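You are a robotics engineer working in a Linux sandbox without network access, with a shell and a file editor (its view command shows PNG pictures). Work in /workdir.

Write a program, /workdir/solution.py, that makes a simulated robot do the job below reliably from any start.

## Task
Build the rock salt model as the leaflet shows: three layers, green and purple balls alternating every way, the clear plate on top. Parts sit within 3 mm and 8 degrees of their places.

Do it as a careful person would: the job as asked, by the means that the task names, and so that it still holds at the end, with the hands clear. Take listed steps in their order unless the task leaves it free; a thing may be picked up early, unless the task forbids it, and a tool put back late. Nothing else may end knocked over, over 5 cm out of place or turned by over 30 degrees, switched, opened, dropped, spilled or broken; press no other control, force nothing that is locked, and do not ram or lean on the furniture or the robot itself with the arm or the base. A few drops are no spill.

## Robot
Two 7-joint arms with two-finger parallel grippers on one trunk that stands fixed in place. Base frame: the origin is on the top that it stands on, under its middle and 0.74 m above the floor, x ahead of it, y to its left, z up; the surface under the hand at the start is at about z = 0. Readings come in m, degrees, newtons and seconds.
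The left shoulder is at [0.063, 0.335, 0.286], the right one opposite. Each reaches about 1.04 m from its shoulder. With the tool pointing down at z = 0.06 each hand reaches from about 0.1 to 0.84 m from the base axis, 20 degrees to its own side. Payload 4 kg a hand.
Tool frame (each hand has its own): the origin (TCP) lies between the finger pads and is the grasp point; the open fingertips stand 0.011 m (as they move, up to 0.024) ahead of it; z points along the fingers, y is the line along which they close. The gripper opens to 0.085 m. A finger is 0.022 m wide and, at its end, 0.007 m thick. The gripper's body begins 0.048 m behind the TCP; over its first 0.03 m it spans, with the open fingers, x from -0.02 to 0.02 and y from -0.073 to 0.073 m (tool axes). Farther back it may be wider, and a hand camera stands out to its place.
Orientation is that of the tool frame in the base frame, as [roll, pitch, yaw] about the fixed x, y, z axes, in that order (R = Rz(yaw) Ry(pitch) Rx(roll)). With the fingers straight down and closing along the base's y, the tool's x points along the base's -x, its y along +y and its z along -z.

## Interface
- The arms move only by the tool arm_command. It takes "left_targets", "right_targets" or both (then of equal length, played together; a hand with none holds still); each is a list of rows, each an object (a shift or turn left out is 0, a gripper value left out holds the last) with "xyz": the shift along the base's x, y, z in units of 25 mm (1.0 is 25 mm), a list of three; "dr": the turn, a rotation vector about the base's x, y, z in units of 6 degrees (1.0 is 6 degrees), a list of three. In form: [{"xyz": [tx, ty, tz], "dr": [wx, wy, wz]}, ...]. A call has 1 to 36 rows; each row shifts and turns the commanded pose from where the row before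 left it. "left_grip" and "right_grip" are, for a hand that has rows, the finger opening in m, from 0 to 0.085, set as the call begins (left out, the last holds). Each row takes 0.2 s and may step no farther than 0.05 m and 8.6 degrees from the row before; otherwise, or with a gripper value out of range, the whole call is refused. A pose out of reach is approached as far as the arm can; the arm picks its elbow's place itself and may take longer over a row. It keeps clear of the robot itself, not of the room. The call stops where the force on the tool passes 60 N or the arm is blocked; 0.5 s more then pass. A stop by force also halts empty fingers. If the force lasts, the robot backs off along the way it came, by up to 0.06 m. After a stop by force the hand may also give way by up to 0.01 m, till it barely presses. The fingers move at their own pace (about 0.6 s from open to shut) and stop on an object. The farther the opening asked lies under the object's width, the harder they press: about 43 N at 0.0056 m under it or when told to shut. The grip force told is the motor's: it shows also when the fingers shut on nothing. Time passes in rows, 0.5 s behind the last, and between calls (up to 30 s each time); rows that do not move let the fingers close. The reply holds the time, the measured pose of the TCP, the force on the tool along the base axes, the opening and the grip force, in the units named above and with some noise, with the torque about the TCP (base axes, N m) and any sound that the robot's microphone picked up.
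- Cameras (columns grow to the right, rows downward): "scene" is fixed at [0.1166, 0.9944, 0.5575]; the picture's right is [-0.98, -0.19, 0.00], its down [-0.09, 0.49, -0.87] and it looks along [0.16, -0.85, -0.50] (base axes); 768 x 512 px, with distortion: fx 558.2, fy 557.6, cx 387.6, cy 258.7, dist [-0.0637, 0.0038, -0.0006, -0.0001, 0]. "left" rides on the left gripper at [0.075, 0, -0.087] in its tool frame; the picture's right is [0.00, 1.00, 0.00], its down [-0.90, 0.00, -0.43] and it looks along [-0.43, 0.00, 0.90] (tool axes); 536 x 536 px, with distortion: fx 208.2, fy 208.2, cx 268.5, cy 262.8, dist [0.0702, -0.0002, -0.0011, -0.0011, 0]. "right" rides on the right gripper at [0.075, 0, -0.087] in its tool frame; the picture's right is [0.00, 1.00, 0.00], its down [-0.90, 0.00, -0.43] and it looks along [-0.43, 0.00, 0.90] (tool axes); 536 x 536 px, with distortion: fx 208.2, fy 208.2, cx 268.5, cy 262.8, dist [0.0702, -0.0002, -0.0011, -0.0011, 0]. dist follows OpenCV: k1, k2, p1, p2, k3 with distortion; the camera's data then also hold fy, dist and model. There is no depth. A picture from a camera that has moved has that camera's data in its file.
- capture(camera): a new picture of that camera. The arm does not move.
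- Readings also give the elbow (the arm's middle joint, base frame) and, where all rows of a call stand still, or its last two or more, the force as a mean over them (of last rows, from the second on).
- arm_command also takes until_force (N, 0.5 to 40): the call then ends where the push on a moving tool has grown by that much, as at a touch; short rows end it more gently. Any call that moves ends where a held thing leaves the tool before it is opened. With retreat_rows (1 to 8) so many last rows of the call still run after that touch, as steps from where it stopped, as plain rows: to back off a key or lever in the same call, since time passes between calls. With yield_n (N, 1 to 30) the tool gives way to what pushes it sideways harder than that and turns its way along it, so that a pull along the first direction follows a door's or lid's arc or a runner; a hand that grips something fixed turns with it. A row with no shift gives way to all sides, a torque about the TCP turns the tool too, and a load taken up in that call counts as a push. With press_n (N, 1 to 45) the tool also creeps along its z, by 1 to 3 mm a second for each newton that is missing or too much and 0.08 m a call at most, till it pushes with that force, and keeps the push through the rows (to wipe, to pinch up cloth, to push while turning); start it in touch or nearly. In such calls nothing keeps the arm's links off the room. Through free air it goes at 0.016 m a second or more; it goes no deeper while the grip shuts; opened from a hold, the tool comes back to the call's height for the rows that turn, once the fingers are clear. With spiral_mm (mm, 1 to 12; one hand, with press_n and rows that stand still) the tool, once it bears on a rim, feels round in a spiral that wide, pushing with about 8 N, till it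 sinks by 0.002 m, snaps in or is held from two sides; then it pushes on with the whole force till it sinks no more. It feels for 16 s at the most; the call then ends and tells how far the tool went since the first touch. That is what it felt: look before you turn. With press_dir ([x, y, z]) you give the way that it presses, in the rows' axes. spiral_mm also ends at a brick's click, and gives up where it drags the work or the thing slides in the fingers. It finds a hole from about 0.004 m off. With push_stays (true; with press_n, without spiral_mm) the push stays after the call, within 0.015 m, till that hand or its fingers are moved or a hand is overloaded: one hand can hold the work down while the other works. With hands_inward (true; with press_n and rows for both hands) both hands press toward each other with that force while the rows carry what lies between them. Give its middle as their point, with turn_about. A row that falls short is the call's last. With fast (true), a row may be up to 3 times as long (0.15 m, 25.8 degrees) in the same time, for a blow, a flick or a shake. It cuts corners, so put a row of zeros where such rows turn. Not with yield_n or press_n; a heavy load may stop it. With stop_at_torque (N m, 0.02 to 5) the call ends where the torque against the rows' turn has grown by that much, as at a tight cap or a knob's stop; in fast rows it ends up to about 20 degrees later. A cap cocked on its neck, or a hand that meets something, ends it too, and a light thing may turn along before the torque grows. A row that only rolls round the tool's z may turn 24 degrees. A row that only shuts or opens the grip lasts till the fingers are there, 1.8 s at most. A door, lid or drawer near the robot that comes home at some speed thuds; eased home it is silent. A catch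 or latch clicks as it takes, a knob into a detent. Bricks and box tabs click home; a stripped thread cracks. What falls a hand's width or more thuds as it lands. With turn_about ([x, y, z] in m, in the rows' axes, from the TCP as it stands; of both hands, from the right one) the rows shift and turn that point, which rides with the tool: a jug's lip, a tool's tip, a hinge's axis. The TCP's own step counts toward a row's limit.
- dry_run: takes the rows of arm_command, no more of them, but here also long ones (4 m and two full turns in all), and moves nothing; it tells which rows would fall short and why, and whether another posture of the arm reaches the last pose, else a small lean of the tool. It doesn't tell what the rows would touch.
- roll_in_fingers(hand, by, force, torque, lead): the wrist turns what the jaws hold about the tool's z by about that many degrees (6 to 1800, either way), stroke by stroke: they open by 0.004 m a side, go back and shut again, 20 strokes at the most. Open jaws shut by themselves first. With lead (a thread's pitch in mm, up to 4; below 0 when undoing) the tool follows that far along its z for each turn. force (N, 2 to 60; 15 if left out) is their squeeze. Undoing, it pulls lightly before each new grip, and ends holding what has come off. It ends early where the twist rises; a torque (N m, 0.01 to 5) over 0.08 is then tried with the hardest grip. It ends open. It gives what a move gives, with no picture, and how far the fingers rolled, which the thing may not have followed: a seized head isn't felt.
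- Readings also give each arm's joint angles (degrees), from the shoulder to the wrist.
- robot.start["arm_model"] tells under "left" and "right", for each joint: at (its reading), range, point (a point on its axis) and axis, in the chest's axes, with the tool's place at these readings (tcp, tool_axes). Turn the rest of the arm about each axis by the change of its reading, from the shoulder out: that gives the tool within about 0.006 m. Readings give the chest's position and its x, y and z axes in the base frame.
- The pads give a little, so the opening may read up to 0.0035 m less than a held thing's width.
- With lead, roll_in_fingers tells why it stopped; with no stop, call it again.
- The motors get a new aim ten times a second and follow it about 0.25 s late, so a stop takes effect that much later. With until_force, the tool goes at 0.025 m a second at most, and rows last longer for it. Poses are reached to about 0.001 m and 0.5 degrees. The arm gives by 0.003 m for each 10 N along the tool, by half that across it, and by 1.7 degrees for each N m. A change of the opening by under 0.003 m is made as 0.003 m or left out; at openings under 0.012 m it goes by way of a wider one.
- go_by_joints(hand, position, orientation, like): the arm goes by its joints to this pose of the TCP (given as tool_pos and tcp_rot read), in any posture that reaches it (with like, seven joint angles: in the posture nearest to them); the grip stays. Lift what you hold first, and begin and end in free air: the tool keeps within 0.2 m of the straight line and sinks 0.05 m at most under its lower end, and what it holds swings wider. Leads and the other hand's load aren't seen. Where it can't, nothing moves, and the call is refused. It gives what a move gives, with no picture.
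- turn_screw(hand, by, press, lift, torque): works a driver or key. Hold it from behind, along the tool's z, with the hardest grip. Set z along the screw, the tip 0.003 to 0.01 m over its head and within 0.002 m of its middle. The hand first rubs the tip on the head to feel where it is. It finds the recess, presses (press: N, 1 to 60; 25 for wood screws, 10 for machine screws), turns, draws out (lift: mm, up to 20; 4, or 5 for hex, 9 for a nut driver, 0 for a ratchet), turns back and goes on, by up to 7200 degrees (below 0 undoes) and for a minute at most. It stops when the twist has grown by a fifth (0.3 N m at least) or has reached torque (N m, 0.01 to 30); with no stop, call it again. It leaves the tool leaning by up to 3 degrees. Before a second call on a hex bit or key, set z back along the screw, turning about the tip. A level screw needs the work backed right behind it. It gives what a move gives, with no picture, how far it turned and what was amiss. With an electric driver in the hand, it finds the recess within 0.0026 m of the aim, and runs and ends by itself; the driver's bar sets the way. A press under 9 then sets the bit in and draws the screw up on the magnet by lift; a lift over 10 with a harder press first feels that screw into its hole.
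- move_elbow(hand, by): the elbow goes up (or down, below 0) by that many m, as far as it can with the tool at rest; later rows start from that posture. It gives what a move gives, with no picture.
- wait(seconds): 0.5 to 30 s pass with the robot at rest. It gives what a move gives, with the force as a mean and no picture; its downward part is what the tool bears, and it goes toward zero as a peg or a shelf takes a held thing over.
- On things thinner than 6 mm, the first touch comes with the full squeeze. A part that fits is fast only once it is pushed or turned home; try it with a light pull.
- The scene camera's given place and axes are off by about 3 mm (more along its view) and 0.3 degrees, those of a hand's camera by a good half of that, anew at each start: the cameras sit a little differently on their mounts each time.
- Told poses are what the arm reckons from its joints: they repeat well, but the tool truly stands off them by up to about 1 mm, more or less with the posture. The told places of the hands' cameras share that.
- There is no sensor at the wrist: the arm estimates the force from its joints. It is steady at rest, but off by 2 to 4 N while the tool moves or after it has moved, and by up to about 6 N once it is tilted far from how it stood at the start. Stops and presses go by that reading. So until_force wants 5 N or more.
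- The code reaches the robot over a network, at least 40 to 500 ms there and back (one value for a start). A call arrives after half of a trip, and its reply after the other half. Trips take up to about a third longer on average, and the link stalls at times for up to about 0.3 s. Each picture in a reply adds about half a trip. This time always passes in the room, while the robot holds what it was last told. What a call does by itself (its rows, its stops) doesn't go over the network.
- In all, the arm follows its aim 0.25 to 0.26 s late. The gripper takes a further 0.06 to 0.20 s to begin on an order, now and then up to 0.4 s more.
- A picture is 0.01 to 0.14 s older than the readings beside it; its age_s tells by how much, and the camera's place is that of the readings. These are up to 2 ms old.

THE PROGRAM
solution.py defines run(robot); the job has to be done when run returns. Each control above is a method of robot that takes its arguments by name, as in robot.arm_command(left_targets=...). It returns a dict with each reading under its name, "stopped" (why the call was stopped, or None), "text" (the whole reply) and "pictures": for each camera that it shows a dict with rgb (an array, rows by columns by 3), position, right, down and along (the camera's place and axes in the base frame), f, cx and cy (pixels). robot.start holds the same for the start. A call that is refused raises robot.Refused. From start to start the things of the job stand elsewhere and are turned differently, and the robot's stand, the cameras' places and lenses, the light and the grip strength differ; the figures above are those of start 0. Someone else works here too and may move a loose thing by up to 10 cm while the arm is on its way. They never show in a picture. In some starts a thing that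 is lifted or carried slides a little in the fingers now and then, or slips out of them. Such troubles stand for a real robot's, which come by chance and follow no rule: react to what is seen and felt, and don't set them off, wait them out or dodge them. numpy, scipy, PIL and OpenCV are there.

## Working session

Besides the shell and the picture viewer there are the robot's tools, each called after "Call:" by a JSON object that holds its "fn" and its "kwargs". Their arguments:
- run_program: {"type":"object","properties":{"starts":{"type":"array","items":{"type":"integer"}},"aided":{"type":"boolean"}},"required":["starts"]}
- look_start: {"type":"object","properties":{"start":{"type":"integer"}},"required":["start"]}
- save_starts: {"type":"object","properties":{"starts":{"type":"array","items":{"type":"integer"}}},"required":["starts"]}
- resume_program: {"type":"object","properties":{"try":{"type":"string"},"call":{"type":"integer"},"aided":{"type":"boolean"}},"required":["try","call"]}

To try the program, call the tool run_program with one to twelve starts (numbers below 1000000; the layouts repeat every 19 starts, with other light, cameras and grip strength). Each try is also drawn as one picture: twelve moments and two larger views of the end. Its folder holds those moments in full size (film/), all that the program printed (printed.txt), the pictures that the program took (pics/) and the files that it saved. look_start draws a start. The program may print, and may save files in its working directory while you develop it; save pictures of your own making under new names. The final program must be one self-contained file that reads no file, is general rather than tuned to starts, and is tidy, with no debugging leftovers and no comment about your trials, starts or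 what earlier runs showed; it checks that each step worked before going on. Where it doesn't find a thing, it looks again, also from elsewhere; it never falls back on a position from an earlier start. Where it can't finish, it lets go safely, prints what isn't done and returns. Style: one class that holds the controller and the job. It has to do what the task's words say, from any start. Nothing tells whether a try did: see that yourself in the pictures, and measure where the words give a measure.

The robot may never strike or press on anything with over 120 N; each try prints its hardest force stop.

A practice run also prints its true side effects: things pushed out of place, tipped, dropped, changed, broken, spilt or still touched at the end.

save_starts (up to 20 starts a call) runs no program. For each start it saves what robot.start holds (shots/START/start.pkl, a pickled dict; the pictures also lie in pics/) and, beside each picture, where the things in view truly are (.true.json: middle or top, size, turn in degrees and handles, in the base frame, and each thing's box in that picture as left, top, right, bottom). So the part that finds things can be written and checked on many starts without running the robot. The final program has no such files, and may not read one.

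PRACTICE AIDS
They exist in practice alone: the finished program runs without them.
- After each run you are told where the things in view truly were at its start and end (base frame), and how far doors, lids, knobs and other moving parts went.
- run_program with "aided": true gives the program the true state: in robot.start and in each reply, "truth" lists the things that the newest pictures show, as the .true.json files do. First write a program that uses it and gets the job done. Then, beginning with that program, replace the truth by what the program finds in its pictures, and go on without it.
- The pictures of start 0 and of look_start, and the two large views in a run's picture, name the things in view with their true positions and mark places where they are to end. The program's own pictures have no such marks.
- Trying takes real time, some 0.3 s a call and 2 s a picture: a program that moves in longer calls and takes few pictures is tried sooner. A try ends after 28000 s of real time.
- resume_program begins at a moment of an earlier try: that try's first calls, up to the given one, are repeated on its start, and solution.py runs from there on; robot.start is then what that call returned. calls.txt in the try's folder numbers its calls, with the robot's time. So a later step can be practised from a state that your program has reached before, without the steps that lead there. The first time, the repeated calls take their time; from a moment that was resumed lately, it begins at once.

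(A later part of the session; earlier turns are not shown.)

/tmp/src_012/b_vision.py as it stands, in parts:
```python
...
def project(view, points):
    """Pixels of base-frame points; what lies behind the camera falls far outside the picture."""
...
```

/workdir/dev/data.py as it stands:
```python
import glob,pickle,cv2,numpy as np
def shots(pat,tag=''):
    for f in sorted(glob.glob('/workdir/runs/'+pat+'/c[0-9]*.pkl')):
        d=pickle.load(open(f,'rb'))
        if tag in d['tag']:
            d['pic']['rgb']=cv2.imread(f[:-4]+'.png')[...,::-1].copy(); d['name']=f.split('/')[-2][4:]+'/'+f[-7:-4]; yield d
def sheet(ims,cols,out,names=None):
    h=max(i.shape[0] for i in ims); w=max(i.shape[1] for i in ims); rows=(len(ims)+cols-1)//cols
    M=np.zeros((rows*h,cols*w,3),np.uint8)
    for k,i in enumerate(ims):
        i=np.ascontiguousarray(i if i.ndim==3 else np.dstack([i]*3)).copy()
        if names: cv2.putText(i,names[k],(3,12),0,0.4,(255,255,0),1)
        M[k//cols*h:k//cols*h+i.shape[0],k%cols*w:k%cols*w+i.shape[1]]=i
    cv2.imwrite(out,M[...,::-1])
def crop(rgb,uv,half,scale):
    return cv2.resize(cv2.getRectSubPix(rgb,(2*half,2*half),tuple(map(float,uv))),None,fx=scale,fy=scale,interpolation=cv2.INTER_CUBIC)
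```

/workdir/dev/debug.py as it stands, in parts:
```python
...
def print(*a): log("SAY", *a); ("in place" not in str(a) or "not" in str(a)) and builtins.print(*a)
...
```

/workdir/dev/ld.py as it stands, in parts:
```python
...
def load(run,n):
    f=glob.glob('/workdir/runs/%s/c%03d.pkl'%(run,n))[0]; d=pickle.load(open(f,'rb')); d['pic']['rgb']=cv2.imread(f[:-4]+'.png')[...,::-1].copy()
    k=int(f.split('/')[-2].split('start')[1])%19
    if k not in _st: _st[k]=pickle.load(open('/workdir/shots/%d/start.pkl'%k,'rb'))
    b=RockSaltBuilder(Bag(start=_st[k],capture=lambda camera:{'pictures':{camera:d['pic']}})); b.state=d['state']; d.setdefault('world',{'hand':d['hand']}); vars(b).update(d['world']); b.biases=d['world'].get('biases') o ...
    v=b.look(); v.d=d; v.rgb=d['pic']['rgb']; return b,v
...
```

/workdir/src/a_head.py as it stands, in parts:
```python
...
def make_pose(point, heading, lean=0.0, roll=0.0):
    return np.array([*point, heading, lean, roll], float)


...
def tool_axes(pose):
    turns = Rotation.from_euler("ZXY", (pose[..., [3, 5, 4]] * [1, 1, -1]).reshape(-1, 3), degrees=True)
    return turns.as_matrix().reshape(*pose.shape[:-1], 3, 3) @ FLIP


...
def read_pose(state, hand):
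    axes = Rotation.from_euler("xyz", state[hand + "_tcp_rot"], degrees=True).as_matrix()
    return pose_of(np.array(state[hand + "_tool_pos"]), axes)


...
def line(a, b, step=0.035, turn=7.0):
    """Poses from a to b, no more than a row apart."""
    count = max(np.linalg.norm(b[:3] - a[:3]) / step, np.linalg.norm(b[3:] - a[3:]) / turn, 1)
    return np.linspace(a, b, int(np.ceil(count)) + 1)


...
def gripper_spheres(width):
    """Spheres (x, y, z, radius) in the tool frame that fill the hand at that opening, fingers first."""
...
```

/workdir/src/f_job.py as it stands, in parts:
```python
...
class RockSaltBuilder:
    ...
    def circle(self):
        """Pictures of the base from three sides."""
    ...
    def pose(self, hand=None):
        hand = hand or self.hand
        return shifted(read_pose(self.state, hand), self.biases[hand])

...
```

```bash
cd /workdir && sed -n '460,475p;520,527p;566,592p' runs/013_start58/log.txt | cut -c1-230; echo; sed -n '841,868p' runs/013_start61/log.txt | cut -c1-250
```

```text
PICK {part={kind=purple centre=[0.3277 -0.4220 0.0110] ax=[ 0.43 -0.89  0.15]} hand=right rough=False pose=[0.3304 -0.4277 0.0284 -64.4 -20.0 0.0000] cost=3.603} [2 2 1 2]
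  #297 t660 r m 15 [0.3400 -0.4477 0.2300 -64.4 -20.0 0.0000] err [-0.4 -0.4  1.2] [ 0.1 -0.1  0. ] F [-0.1, 1.7, -0.4] w 0.0336 J [  1  20  46 106 -21  80 -11] de 0.08 
  #298 pic 97
base True {centre=[0.4024 -0.0742 0.0000] yaw=80.528}
measure True {kind=purple centre=[0.3263 -0.4211 0.0110] ax=[-0.08  1.    0.02]} true-est [-0.3  0.1 -0. ] tilt 90
PICK {part={kind=purple centre=[0.3019 -0.0217 0.0110] ax=[-0.88  0.47  0.09]} hand=right rough=False pose=[0.2963 -0.0187 0.0284 151.6 -20.0 0.0000] cost=3.830} [2 2 1 2]
  #299 t668 r m 31 [0.2768 -0.0081 0.2300 151.6 -20.0 0.0000] err [1.  0.1 0.7] [-0.4 -0.   0.1] F [1.7, 1.2, 0.9] w 0.0336 J [ 60  18 -15 104  26  66  64] de 0.03 
  #300 pic 98
base True {centre=[0.4024 -0.0768 0.0000] yaw=79.676}
measure True {kind=purple centre=[0.3025 -0.0220 0.0110] ax=[ 0.84 -0.55  0.05]} true-est [-0.5  1.  -0. ] tilt 90
PICK {part={kind=purple centre=[0.4623 0.0059 0.0110] ax=[0.15 0.98 0.15]} hand=right rough=False pose=[0.4632 0.0121 0.0284 81.3 -20.0 0.0000] cost=3.689} [2 2 1 2]
  #301 t673 r m 10 [0.4666 0.0341 0.2300 81.3 -20.0 0.0000] err [ 0.1 -0.7 -0.2] [ 0.5 -0.1  0.1] F [0.1, 1.3, 0.7] w 0.0336 J [49 49  3 48  9 99 35] de 0.00 
  #302 pic 99
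base True {centre=[0.4022 -0.0770 0.0000] yaw=79.588}
measure True {kind=purple centre=[0.4612 0.0050 0.0110] ax=[-0.17 -0.98  0.06]} true-est [-0.2  1.  -0. ] tilt 90
PICK {part={kind=purple centre=[0.3025 -0.0220 0.0110] ax=[ 0.84 -0.55  0.05]} hand=right rough=False pose=[0.2952 -0.0172 0.0273 146.9 -28.0 0.0000] cost=3.916} [2 2 1 2]
hold 0.022 0.0216 {kind=purple centre=[-0.0004 0.0000 0.0126] ax=[ 0.34  0.   -0.94]}
  #332 t727 r m 3 [0.3594 0.3561 0.0539 75.0 20.0 -0.0940] err [-0.3 -0.3 -1. ] [0. 0. 0.] F [0.5, 0.1, 0.1] w 0.0216 J [ 68  61   8  58 -15  43  19] de 0.02 
  #333 t728 r m 6 [0.3591 0.3558 0.2300 75.0 20.0 -0.0940] err [ -0.4  -0.1 -96.8] [ 0.  -0.2 -0. ] F [1.1, 0.2, 0.5] w 0.0149 J [ 69  56   9  53 -14  53  17] de 0.03 FAIL stopped in row 3 (right hand): the held thing left the too
SAY purple: not held
  #334 t730 r m 1 [0.3587 0.3557 0.1332 75.0 19.8 -0.0941] err [ 0.1  0.2 -0.5] [-0.   0.1  0. ] F [0.9, 0.6, 0.0] w 0.0329 J [ 69  56   9  53 -14  52  17] de 0.02 
  #335 t731 r m 4 [0.3552 0.3428 0.1703 75.0 19.9 -0.0940] err [-0.2 -0.8  1. ] [0. 0. 0.] F [0.8, 2.8, -1.1] w 0.0329 J [ 68  51   9  55 -13  55  17] de 0.02 
  #336 t732 r m 2 [0.3550 0.3420 0.2300 75.0 19.9 -0.0940] err [ 0.5 -0.5 -0.2] [ 0.  -0.1 -0. ] F [-0.3, 1.6, -0.7] w 0.0329 J [ 68  49   9  48 -12  64  15] de 0.01 
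GIVE WAY
PICK {part={kind=purple centre=[0.3273 -0.4219 0.0110] ax=[ 0.43 -0.89  0.15]} hand=right rough=False pose=[0.3300 -0.4276 0.0284 -64.4 -20.0 0.0000] cost=3.510} [2 2 1 2]
  #366 t825 r m 11 [0.3397 -0.4477 0.2300 -64.4 -20.0 0.0000] err [ 0.2 -0.3 -0.3] [ 0.1 -0.2 -0.1] F [-0.4, 1.4, 0.4] w 0.0331 J [ -2  20  42 106 -20  79 -13] de 0.07 
  #367 pic 118
base True {centre=[0.4025 -0.0747 0.0000] yaw=80.489}
measure True {kind=purple centre=[0.3265 -0.4210 0.0110] ax=[-0.09  1.    0.03]} true-est [-0.5  0.  -0. ] tilt 90
PICK {part={kind=purple centre=[0.4624 0.0057 0.0110] ax=[0.17 0.98 0.12]} hand=right rough=False pose=[0.4635 0.0119 0.0284 80.4 -20.0 0.0000] cost=3.890} [2 2 1 2]
  #368 t832 r m 21 [0.4672 0.0338 0.2300 80.4 -20.0 0.0000] err [ 0.8 -0.7 -0.2] [-0.1 -0.1  0.1] F [0.7, 1.2, 1.2] w 0.0331 J [ 48  50   1  47  10 100  33] de 0.00 
  #369 pic 119
base True {centre=[0.4026 -0.0774 0.0000] yaw=79.877}
measure True {kind=purple centre=[0.4613 0.0049 0.0110] ax=[-0.2  -0.98  0.05]} true-est [-0.3  1.1 -0. ] tilt 90
PICK {part={kind=purple centre=[0.3265 -0.4210 0.0110] ax=[-0.09  1.    0.03]} hand=right rough=False pose=[0.3259 -0.4147 0.0284 95.3 -20.0 0.0000] cost=4.012} [2 2 1 2]
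  #370 t837 r m 13 [0.3238 -0.3926 0.2300 95.3 -20.0 0.0000] err [-0.8  0.9  0. ] [ 0.2  0.2 -0.4] F [0.4, 1.8, -1.2] w 0.0331 J [ 19   0   9 126  24  57  72] de 0.01 
  #371 pic 120
base False {centre=[0.4026 -0.0774 0.0000] yaw=79.877}
measure True {kind=purple centre=[0.3265 -0.4218 0.0110] ax=[ 0.09 -0.99  0.05]} true-est [-0.5  0.8 -0. ] tilt 90
PICK {part={kind=purple centre=[0.3265 -0.4218 0.0110] ax=[ 0.09 -0.99  0.05]} hand=right rough=False pose=[0.3271 -0.4281 0.0284 -84.5 -20.0 0.0000] cost=3.962} [2 2 1 2]
  #372 t845 r m 26 [0.3292 -0.4503 0.2300 -84.5 -20.0 0.0000] err [-0.  -1.2 -0.7] [0.  0.1 0.3] F [0.1, 2.5, 0.1] w 0.0331 J [ -1  16  48 112 -24  76 -25] de 0.07 
  #373 pic 121
base False {centre=[0.4026 -0.0774 0.0000] yaw=79.877}
measure True {kind=purple centre=[0.3264 -0.4216 0.0110] ax=[-0.09  0.99  0.06]} true-est [-0.4  0.6 -0. ] tilt 90
PICK {part={kind=purple centre=[0.3264 -0.4216 0.0110] ax=[-0.09  0.99  0.06]} hand=right rough=False pose=[0.3258 -0.4153 0.0284 95.1 -20.0 0.0000] cost=3.970} [2 2 1 2]
  #374 t854 r m 26 [0.3239 -0.3931 0.2300 95.1 -20.0 0.0000] err [-0.2 -1.4 -0.8] [-0.1 -0.3 -0.3] F [-0.5, 2.1, 0.4] w 0.0331 J [ 18   0   8 126  24  57  72] de 0.00 
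  #375 pic 122
base False {centre=[0.4026 -0.0774 0.0000] yaw=79.877}
measure True {kind=purple centre=[0.3266 -0.4218 0.0110] ax=[ 0.13 -0.99  0.05]} true-est [-0.6  0.8 -0. ] tilt 90
PICK {part={kind=purple centre=[0.3266 -0.4218 0.0110] ax=[ 0.13 -0.99  0.05]} hand=right rough=False pose=[0.3274 -0.4281 0.0284 -82.6 -20.0 0.0000] cost=3.950} [2 2 1 2]
  #376 t862 r m 26 [0.3302 -0.4502 0.2300 -82.6 -20.0 0.0000] err [ 1.8  0.8 -0.4] [-0.   0.1  0.2] F [-0.3, 0.1, 1.5] w 0.0331 J [ -2  16  46 111 -24  76 -24] de 0.07 

PICK {part={kind=purple centre=[0.4664 0.1280 0.0110] ax=[-0.74 -0.17  0.66]} hand=left rough=True pose=[0.4704 0.1280 0.0265 0.0000 0.0000 0.0000] cost=5.977} [3 3 3 2]
  #547 t1186 l m 19 [0.4704 0.1280 0.2300 -0.0000 0.0000 0.0000] err [ 0.1 -0.5 -1.2] [-0.1 -0.1 -0.4] F [0.1, 0.0, 2.5] w 0.0563 J [ 46  26  30  92 -14  67 -13] de 0.06 
  #548 pic 168
base True {centre=[0.3879 0.1318 0.0000] yaw=92.989}
measure True {kind=purple centre=[0.4685 0.1290 0.0110] ax=[-0.81 -0.13  0.57]} true-est [0.5 0.  5. ] tilt 121
  #549 t1189 l m 4 [0.4725 0.1290 0.0915 -0.0000 0.0000 0.0000] err [-0.6  1.1 -0. ] [ 0.2  0.1 -0.1] F [-1.2, 0.2, 2.9] w 0.0563 J [ 43  37  26 102 -22  46  -6] de 0.07 
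  #550 pic 169
measure True {kind=purple centre=[0.4674 0.1288 0.0110] ax=[-0.76 -0.16  0.64]} true-est [1.6 0.2 5. ] tilt 121
  #551 t1190 l m 1 [0.4714 0.1288 0.0915 -0.0000 0.0000 0.0000] err [ 0.3 -0.9  0.5] [0.2 0.  0.3] F [0.0, 1.1, 2.5] w 0.0563 J [ 44  37  27 102 -22  46  -7] de 0.07 
  #552 t1192 l c 14 [0.4714 0.1288 0.0265 0.0000 0.0000 0.0000] err [ 0.5  0.5 33. ] [-0.3 -0.1  0.3] F [0.5, 0.5, 2.9] w 0.0563 J [ 42  40  24 103 -23  42  -5] de 0.07 FAIL stopped in row 9 (left hand): the force on the tool changed by as much as wa
  #553 t1193 l c 7 [0.4714 0.1288 0.0265 -0.0000 0.0000 0.0000] err [ 0.6 -0.  32.9] [-0.3 -0.2 -0. ] F [0.3, 0.1, 2.8] w 0.0563 J [ 42  40  24 103 -24  42  -4] de 0.07 FAIL stopped in row 3 (left hand): the force on the tool changed by as much as wa
  #554 t1195 l m 4 [0.4721 0.1287 0.0994 -0.3000 -0.2000 -0.0000] err [-0.2  0.1  0. ] [0.  0.2 0.1] F [-0.1, 1.2, 1.6] w 0.0563 J [ 43  36  26 102 -21  47  -7] de 0.07 
  #555 t1196 l m 4 [0.4719 0.1288 0.2300 -0.3000 0.0000 0.1000] err [-0.7  0.   0.2] [ 0.   0.  -0.1] F [0.2, 0.4, 1.5] w 0.0563 J [ 46  25  30  91 -13  67 -13] de 0.06 
GIVE WAY
PICK {part={kind=purple centre=[0.4674 0.1288 0.0110] ax=[-0.76 -0.16  0.64]} hand=left rough=True pose=[0.4714 0.1288 0.0265 0.0000 0.0000 0.0000] cost=6.343} [3 3 3 2]
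  #556 t1199 l m 1 [0.4714 0.1288 0.2300 0.0000 0.0000 0.0000] err [ 0.2  0.1 -0.2] [ 0.2 -0.1  0.1] F [-0.5, 0.8, 2.2] w 0.0563 J [ 46  26  30  91 -13  67 -14] de 0.06 
  #557 pic 170
base True {centre=[0.3874 0.1315 0.0000] yaw=93.142}
measure True {kind=purple centre=[0.4683 0.1288 0.0110] ax=[-0.81 -0.14  0.57]} true-est [0.7 0.2 5. ] tilt 121
  #558 t1202 l m 4 [0.4723 0.1288 0.0915 -0.0000 0.0000 0.0000] err [-0.4  0.2 -0.1] [ 0.2 -0.1  0.1] F [0.0, 0.2, 2.6] w 0.0563 J [ 43  37  25 102 -21  46  -7] de 0.07 
  #559 pic 171
measure True {kind=purple centre=[0.4671 0.1286 0.0110] ax=[-0.76 -0.16  0.64]} true-est [1.9 0.4 5. ] tilt 121
  #560 t1204 l m 1 [0.4711 0.1286 0.0915 -0.0000 0.0000 0.0000] err [ 1.  -0.9 -0.3] [-0.3  0.1 -0.4] F [-0.5, -0.4, 2.5] w 0.0563 J [ 42  37  25 102 -21  46  -6] de 0.06 
  #561 t1206 l c 13 [0.4711 0.1286 0.0265 -0.0000 0.0000 0.0000] err [ 0.8  0.5 32.5] [-0.3 -0.2 -0. ] F [0.6, 0.7, 3.3] w 0.0563 J [ 41  40  23 103 -22  41  -5] de 0.07 FAIL stopped in row 9 (left hand): the force on the tool changed by as much as w
  #562 t1207 l c 7 [0.4711 0.1286 0.0265 0.0000 0.0000 0.0000] err [ 0.3  0.1 32.8] [-0.3 -0.1 -0.2] F [1.5, 1.2, 4.7] w 0.0563 J [ 41  40  23 104 -23  41  -5] de 0.07 FAIL stopped in row 3 (left hand): the force on the tool changed by as much as was
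  #563 t1208 l m 4 [0.4715 0.1289 0.0993 -0.2997 -0.1000 -0.2000] err [-0.4  0.3 -0.1] [0.4 0.4 0.3] F [1.9, 0.8, 1.5] w 0.0563 J [ 43  36  25 102 -20  46  -8] de 0.07 
  #564 t1210 l m 4 [0.4711 0.1291 0.2300 0.1005 0.3000 0.1000] err [-0.5 -0.1 -0.5] [0. 0. 0.] F [-0.5, 0.5, 1.5] w 0.0563 J [ 45  25  28  92 -12  66 -14] de 0.05 
GIVE WAY
```

```bash
cd /workdir && grep -n ' c 1[0-9] .*FAIL' runs/013_start61/log.txt | cut -c1-150; python - <<'E'
import cv2,numpy as np
ims=[cv2.imread('/workdir/runs/013_start61/c%03d.png'%n) for n in (168,169,173)]
cv2.imwrite('/tmp/a.png',np.hstack(ims))
E
ls runs/013_start61/film
```

```text
732:  #475 t1040 r c 14 [0.4704 0.1280 0.0265 -0.0000 0.0000 0.0000] err [-0.3  0.5 33.6] [ 0.2 -0.1 -0.1] F [0.5, 2.0, -1.2] w 0.0563 J [ 33  60 -35 
850:  #552 t1192 l c 14 [0.4714 0.1288 0.0265 0.0000 0.0000 0.0000] err [ 0.5  0.5 33. ] [-0.3 -0.1  0.3] F [0.5, 0.5, 2.9] w 0.0563 J [ 42  40  24 10
864:  #561 t1206 l c 13 [0.4711 0.1286 0.0265 -0.0000 0.0000 0.0000] err [ 0.8  0.5 32.5] [-0.3 -0.2 -0. ] F [0.6, 0.7, 3.3] w 0.0563 J [ 41  40  23 1
879:  #571 t1228 r c 14 [0.4710 0.1284 0.0265 -0.0000 0.0000 0.0000] err [ 0.3  0.6 33.1] [0.  0.1 0.2] F [-0.3, 2.6, -1.0] w 0.0557 J [ 40  57 -18  6
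893:  #580 t1244 r c 13 [0.4709 0.1285 0.0265 0.0000 0.0000 0.0000] err [-0.1  0.1 32.4] [-0.  -0.4  0.1] F [-1.1, -0.9, 0.5] w 0.0557 J [ 40  57 -18 
908:  #590 t1266 l c 13 [0.4712 0.1287 0.0265 0.0000 0.0000 0.0000] err [ 1.5 -0.6 32.2] [ 0.  -0.2  0. ] F [0.4, 0.1, 3.0] w 0.0563 J [ 40  40  22 10
922:  #599 t1281 l c 13 [0.4711 0.1288 0.0265 0.0000 0.0000 0.0000] err [ 0.7 -0.7 32.6] [ 0.  -0.2  0. ] F [-0.1, 1.1, 1.8] w 0.0563 J [ 40  40  21 1
937:  #609 t1303 r c 14 [0.4708 0.1285 0.0265 0.0000 0.0000 0.0000] err [ 0.9  0.9 32.2] [ 0.1 -0.2  0. ] F [0.5, 2.5, -1.4] w 0.0563 J [ 41  57 -15  
951:  #618 t1319 r c 14 [0.4710 0.1284 0.0265 0.0000 0.0000 0.0000] err [ 0.1  0.3 32.3] [-0.2 -0.2 -0.2] F [-0.1, 1.3, -1.5] w 0.0563 J [ 41  56 -15 
966:  #628 t1342 l c 14 [0.4713 0.1288 0.0265 -0.0000 0.0000 0.0000] err [ 0.2 -0.  32.5] [ 0.1 -0.4  0.2] F [1.2, 1.3, 3.6] w 0.0563 J [ 39  40  20 1
980:  #637 t1356 l c 14 [0.4711 0.1289 0.0265 0.0000 0.0000 0.0000] err [ 0.9 -0.7 32.1] [ 0.  -0.2 -0.1] F [0.9, -0.2, 2.4] w 0.0563 J [ 38  40  19 1
995:  #647 t1379 r c 13 [0.4709 0.1286 0.0265 0.0000 0.0000 0.0000] err [ 0.3  0.3 32.5] [ 0.  -0.2 -0.1] F [-0.7, 2.8, -0.8] w 0.0563 J [ 42  56 -13 
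1009:  #656 t1394 r c 14 [0.4710 0.1285 0.0265 -0.0000 0.0000 0.0000] err [ 0.5  0.6 32.1] [ 0.1 -0.4  0.2] F [0.5, 0.7, -0.7] w 0.0563 J [ 42  56 -14
1024:  #666 t1416 l c 14 [0.4714 0.1287 0.0265 -0.0000 0.0000 0.0000] err [ 0.2  0.2 32.7] [-0.1 -0.  -0.1] F [-0.6, 1.0, 4.2] w 0.0563 J [ 38  39  18
1038:  #675 t1431 l c 14 [0.4715 0.1287 0.0265 -0.0000 0.0000 0.0000] err [ 0.9  0.2 31.9] [ 0.3 -0.2 -0.1] F [0.3, -0.4, 3.0] w 0.0563 J [ 38  40  18
00_0s.png
01_51s.png
02_108s.png
03_165s.png
04_245s.png
05_348s.png
06_440s.png
07_608s.png
08_847s.png
09_1052s.png
10_1237s.png
11_1439s.png
```

View /tmp/a.png

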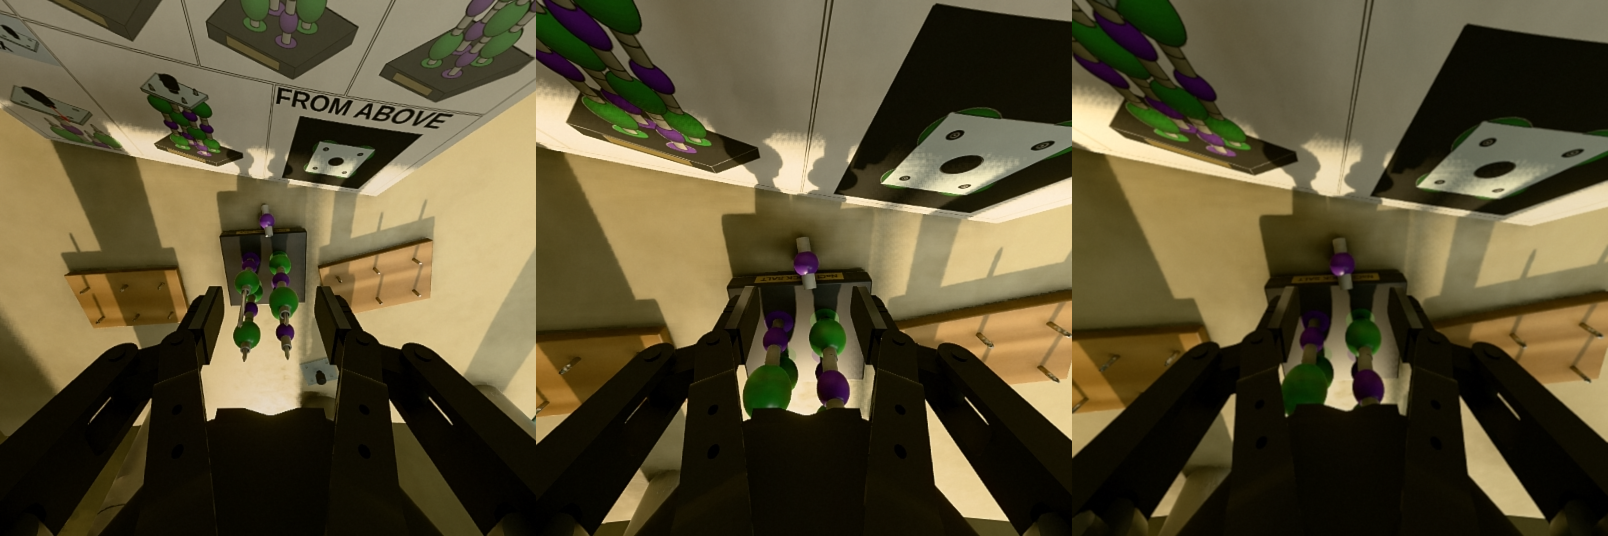

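```bash
cd /workdir && cp solution.py /tmp/sol_spill.py && grep -n "^ *55[0-4]\b" runs/013_start61/calls.txt | cut -c1-160; cat > solution.py <<'E'
import numpy as np, cv2
def run(robot):
    s = robot.start
    print(s["left_tool_pos"], s["left_force"])
    s = robot.arm_command(left_targets=[{"xyz":[0,0,-0.08]}]*2+[{"xyz":[0,0,0]}]*3)
    print(s["left_tool_pos"], s["left_force"], s["left_ft_torque"])
    for cam in ("scene", "right", "left"):
        robot.capture(camera=cam)
E
```

```text
550:550 1188.8 s capture
551:551 1189.9 s arm_command
552:552 1192.2 s arm_command
553:553 1193.4 s arm_command
554:554 1194.8 s arm_command
```

Call:
{"fn": "resume_program", "kwargs": {"try": "013_start61", "call": 553, "aided": true}}

```text
start 61: the program ran to its end; ended at 1196 s after 4 calls; force stops 0; side effects: chloride is still touched; picture: runs/014_start61/film.png
truly, at the start (base frame, m): lattice base middle [0.387, 0.131, 0.083], turned 93.0 degrees; green chloride ball middle [0.384, -0.24, 0.022], turned 163.0 degrees; purple sodium ball middle [0.311, -0.066, 0.034], turned -54.0 degrees; green chloride ball middle [0.242, -0.106, 0.022], turned 61.0 degrees; purple sodium ball middle [0.355, -0.049, 0.034], turned -88.0 degrees; purple sodium ball middle [0.454, -0.115, 0.022], turned 144.0 degrees; green chloride ball middle [0.302, -0.242, 0.022], turned 105.0 degrees; purple sodium ball middle [0.293, 0.434, 0.034], turned 20.0 degrees; green chloride ball middle [0.226, 0.268, 0.022], turned 146.0 degrees; green chloride ball middle [0.244, 0.168, 0.022], turned 15.0 degrees; purple sodium ball middle [0.252, 0.217, 0.022], turned -112.0 degrees; green chloride ball middle [0.445, 0.374, 0.022], turned -150.0 degrees; purple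 sodium ball middle [0.456, 0.314, 0.022], turned -70.0 degrees; top plate middle [0.134, 0.018, 0.014], turned 20.0 degrees; leaflet middle [0.626, 0.169, 0.133], turned -98.0 degrees; peg board middle [0.36, -0.053, 0.014], turned -74.0 degrees
truly, at the end (base frame, m): lattice base middle [0.387, 0.131, 0.083], turned 93.0 degrees; green chloride ball middle [0.41, 0.111, 0.13], turned -176.0 degrees; purple sodium ball middle [0.407, 0.155, 0.042], turned 154.0 degrees; green chloride ball middle [0.41, 0.11, 0.042], turned -31.0 degrees; purple sodium ball middle [0.367, 0.109, 0.042], turned 81.0 degrees; purple sodium ball middle [0.469, 0.129, 0.016], turned 48.0 degrees; green chloride ball middle [0.367, 0.108, 0.086], turned 18.0 degrees; purple sodium ball middle [0.366, 0.108, 0.13], turned 158.0 degrees; green chloride ball middle [0.363, 0.152, 0.13], turned -47.0 degrees; green chloride ball middle [0.364, 0.152, 0.042], turned -146.0 degrees; purple sodium ball middle [0.364, 0.152, 0.086], turned -113.0 degrees; green chloride ball middle [0.408, 0.154, 0.086], turned 157.0 degrees; purple sodium ball middle [0.41, 0.111, 0.086], turned 147.0 degrees; top plate middle [0.134, 0.018, 0.014], turned 20.0 degrees; leaflet middle [0.626, 0.169, 0.133], turned -98.0 degrees; peg board middle [0.36, -0.053, 0.014], turned -74.0 degrees
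[0.4721, 0.1291, 0.059] [0.3, 0.1, 2.8]
[0.4722, 0.129, 0.0579] [0.7, -0.4, 8.1] [-0.15, 0.24, -0.07]
```

```bash
cd /workdir && ls runs/014_start61/pics; python - <<'E'
import cv2,numpy as np,glob,json
f=sorted(glob.glob('/workdir/runs/014_start61/pics/*scene.png'))[-1]; im=cv2.imread(f); j=json.load(open(f[:-4]+'.json'))
R=np.array([j['right'],j['down'],j['along']]); p=R@(np.array([0.46,0.129,0.14])-j['position']); u,v=int(p[0]/p[2]*j['f']+j['cx']),int(p[1]/p[2]*j['f']+j['cy'])
c=im[max(v-100,0):v+90,max(u-100,0):u+100]; c=(255*(c/255.)**0.55).astype(np.uint8)
cv2.imwrite('/tmp/a.png',cv2.resize(c,None,fx=5,fy=5,interpolation=cv2.INTER_CUBIC))
E
```

```text
608_scene.json
608_scene.png
609_right.json
609_right.png
610_left.json
610_left.png
```

View /tmp/a.png

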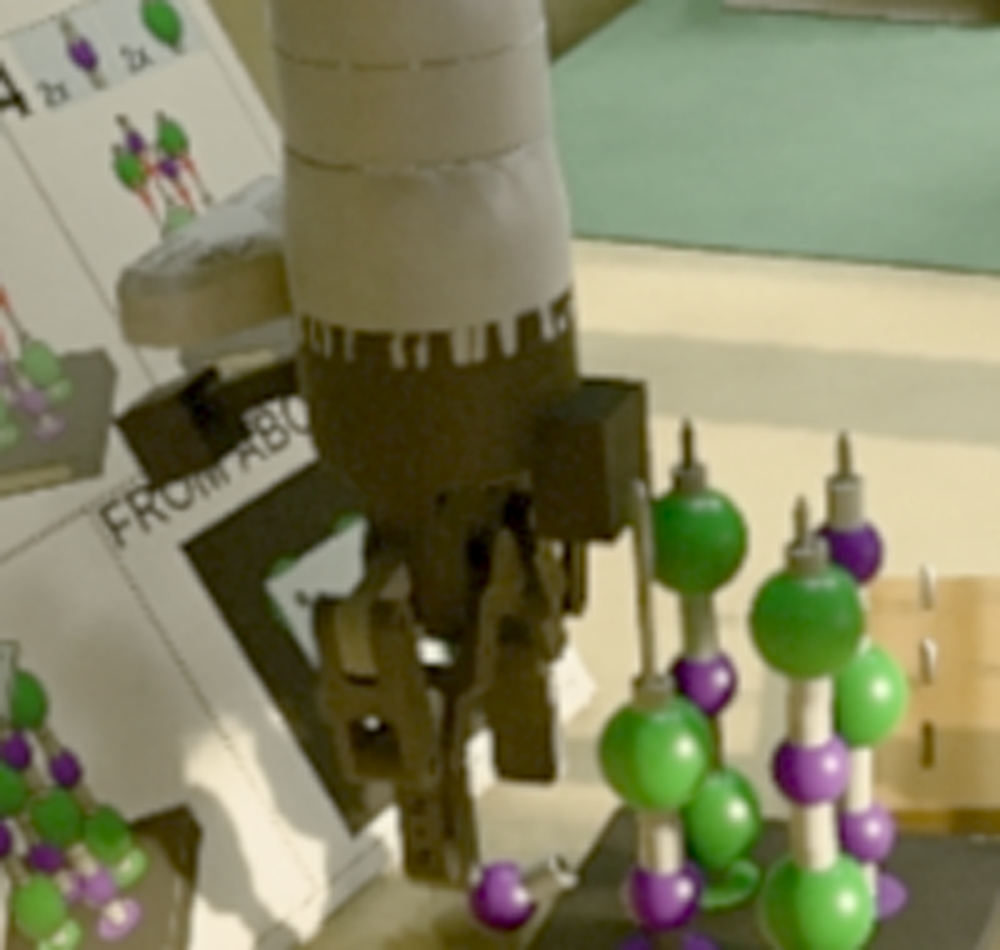

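```bash
cd /workdir && cat > dev/t2.py <<'E'
exec(open('/workdir/dev/ld.py').read())
import json
def scene(f,pose,box,S=7,H=70):
    im=cv2.imread(f); j=json.load(open(f[:-4]+'.json'))
    v=Bag(origin=np.array(j['position']),axes=np.array([j['right'],j['down'],j['along']]).T,dist=np.array(j['dist']),lens=np.array([[j['f'],0,j['cx']],[0,j['fy'],j['cy']],[0,0,1]]))
    R=tool_axes(pose); uv=np.round(project(v,pose[:3]+R@[0,0,-0.08])).astype(int)
    c=im[uv[1]-H:uv[1]+H,uv[0]-H:uv[0]+H]; c=(255*(c/255.)**0.5).astype(np.uint8); c=cv2.resize(c,None,fx=S,fy=S,interpolation=cv2.INTER_CUBIC)
    P=lambda p:tuple(np.round((project(v,p)-uv+H+.5)*S).astype(int))
    cs=np.array(list(product(*box)))
    for a in cs:
        for b in cs:
            if (a!=b).sum()==1: cv2.line(c,P(pose[:3]+R@a),P(pose[:3]+R@b),(0,0,255),1)
    for s in gripper_spheres(0.056):
        if s[2]<-0.07:
            p=pose[:3]+R@s[:3]; cv2.circle(c,P(p),int(s[3]/((p-v.origin)@v.axes[:,2])*j['f']*S),(255,200,0),1)
    for p in ([0.409,0.111,0.166],[0.408,0.154,0.166],[0.366,0.108,0.166],[0.363,0.152,0.166]): cv2.circle(c,P(np.array(p)),3,(0,255,255),-1)
    return c
box=[(-0.056,-0.03),(-0.02,0.02),(-0.125,-0.085)]
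a=scene(sorted(glob.glob('runs/014_start61/pics/*scene.png'))[-1],make_pose([0.4722,0.129,0.058],0),box)
st=pickle.load(open('shots/0/start.pkl','rb'))
b=scene('start0/pics/000_scene.png',read_pose(st,'left'),box,5,98)
cv2.imwrite('/tmp/a.png',np.hstack([a,b]))
E
python dev/t2.py
```

```text
(no output)
```

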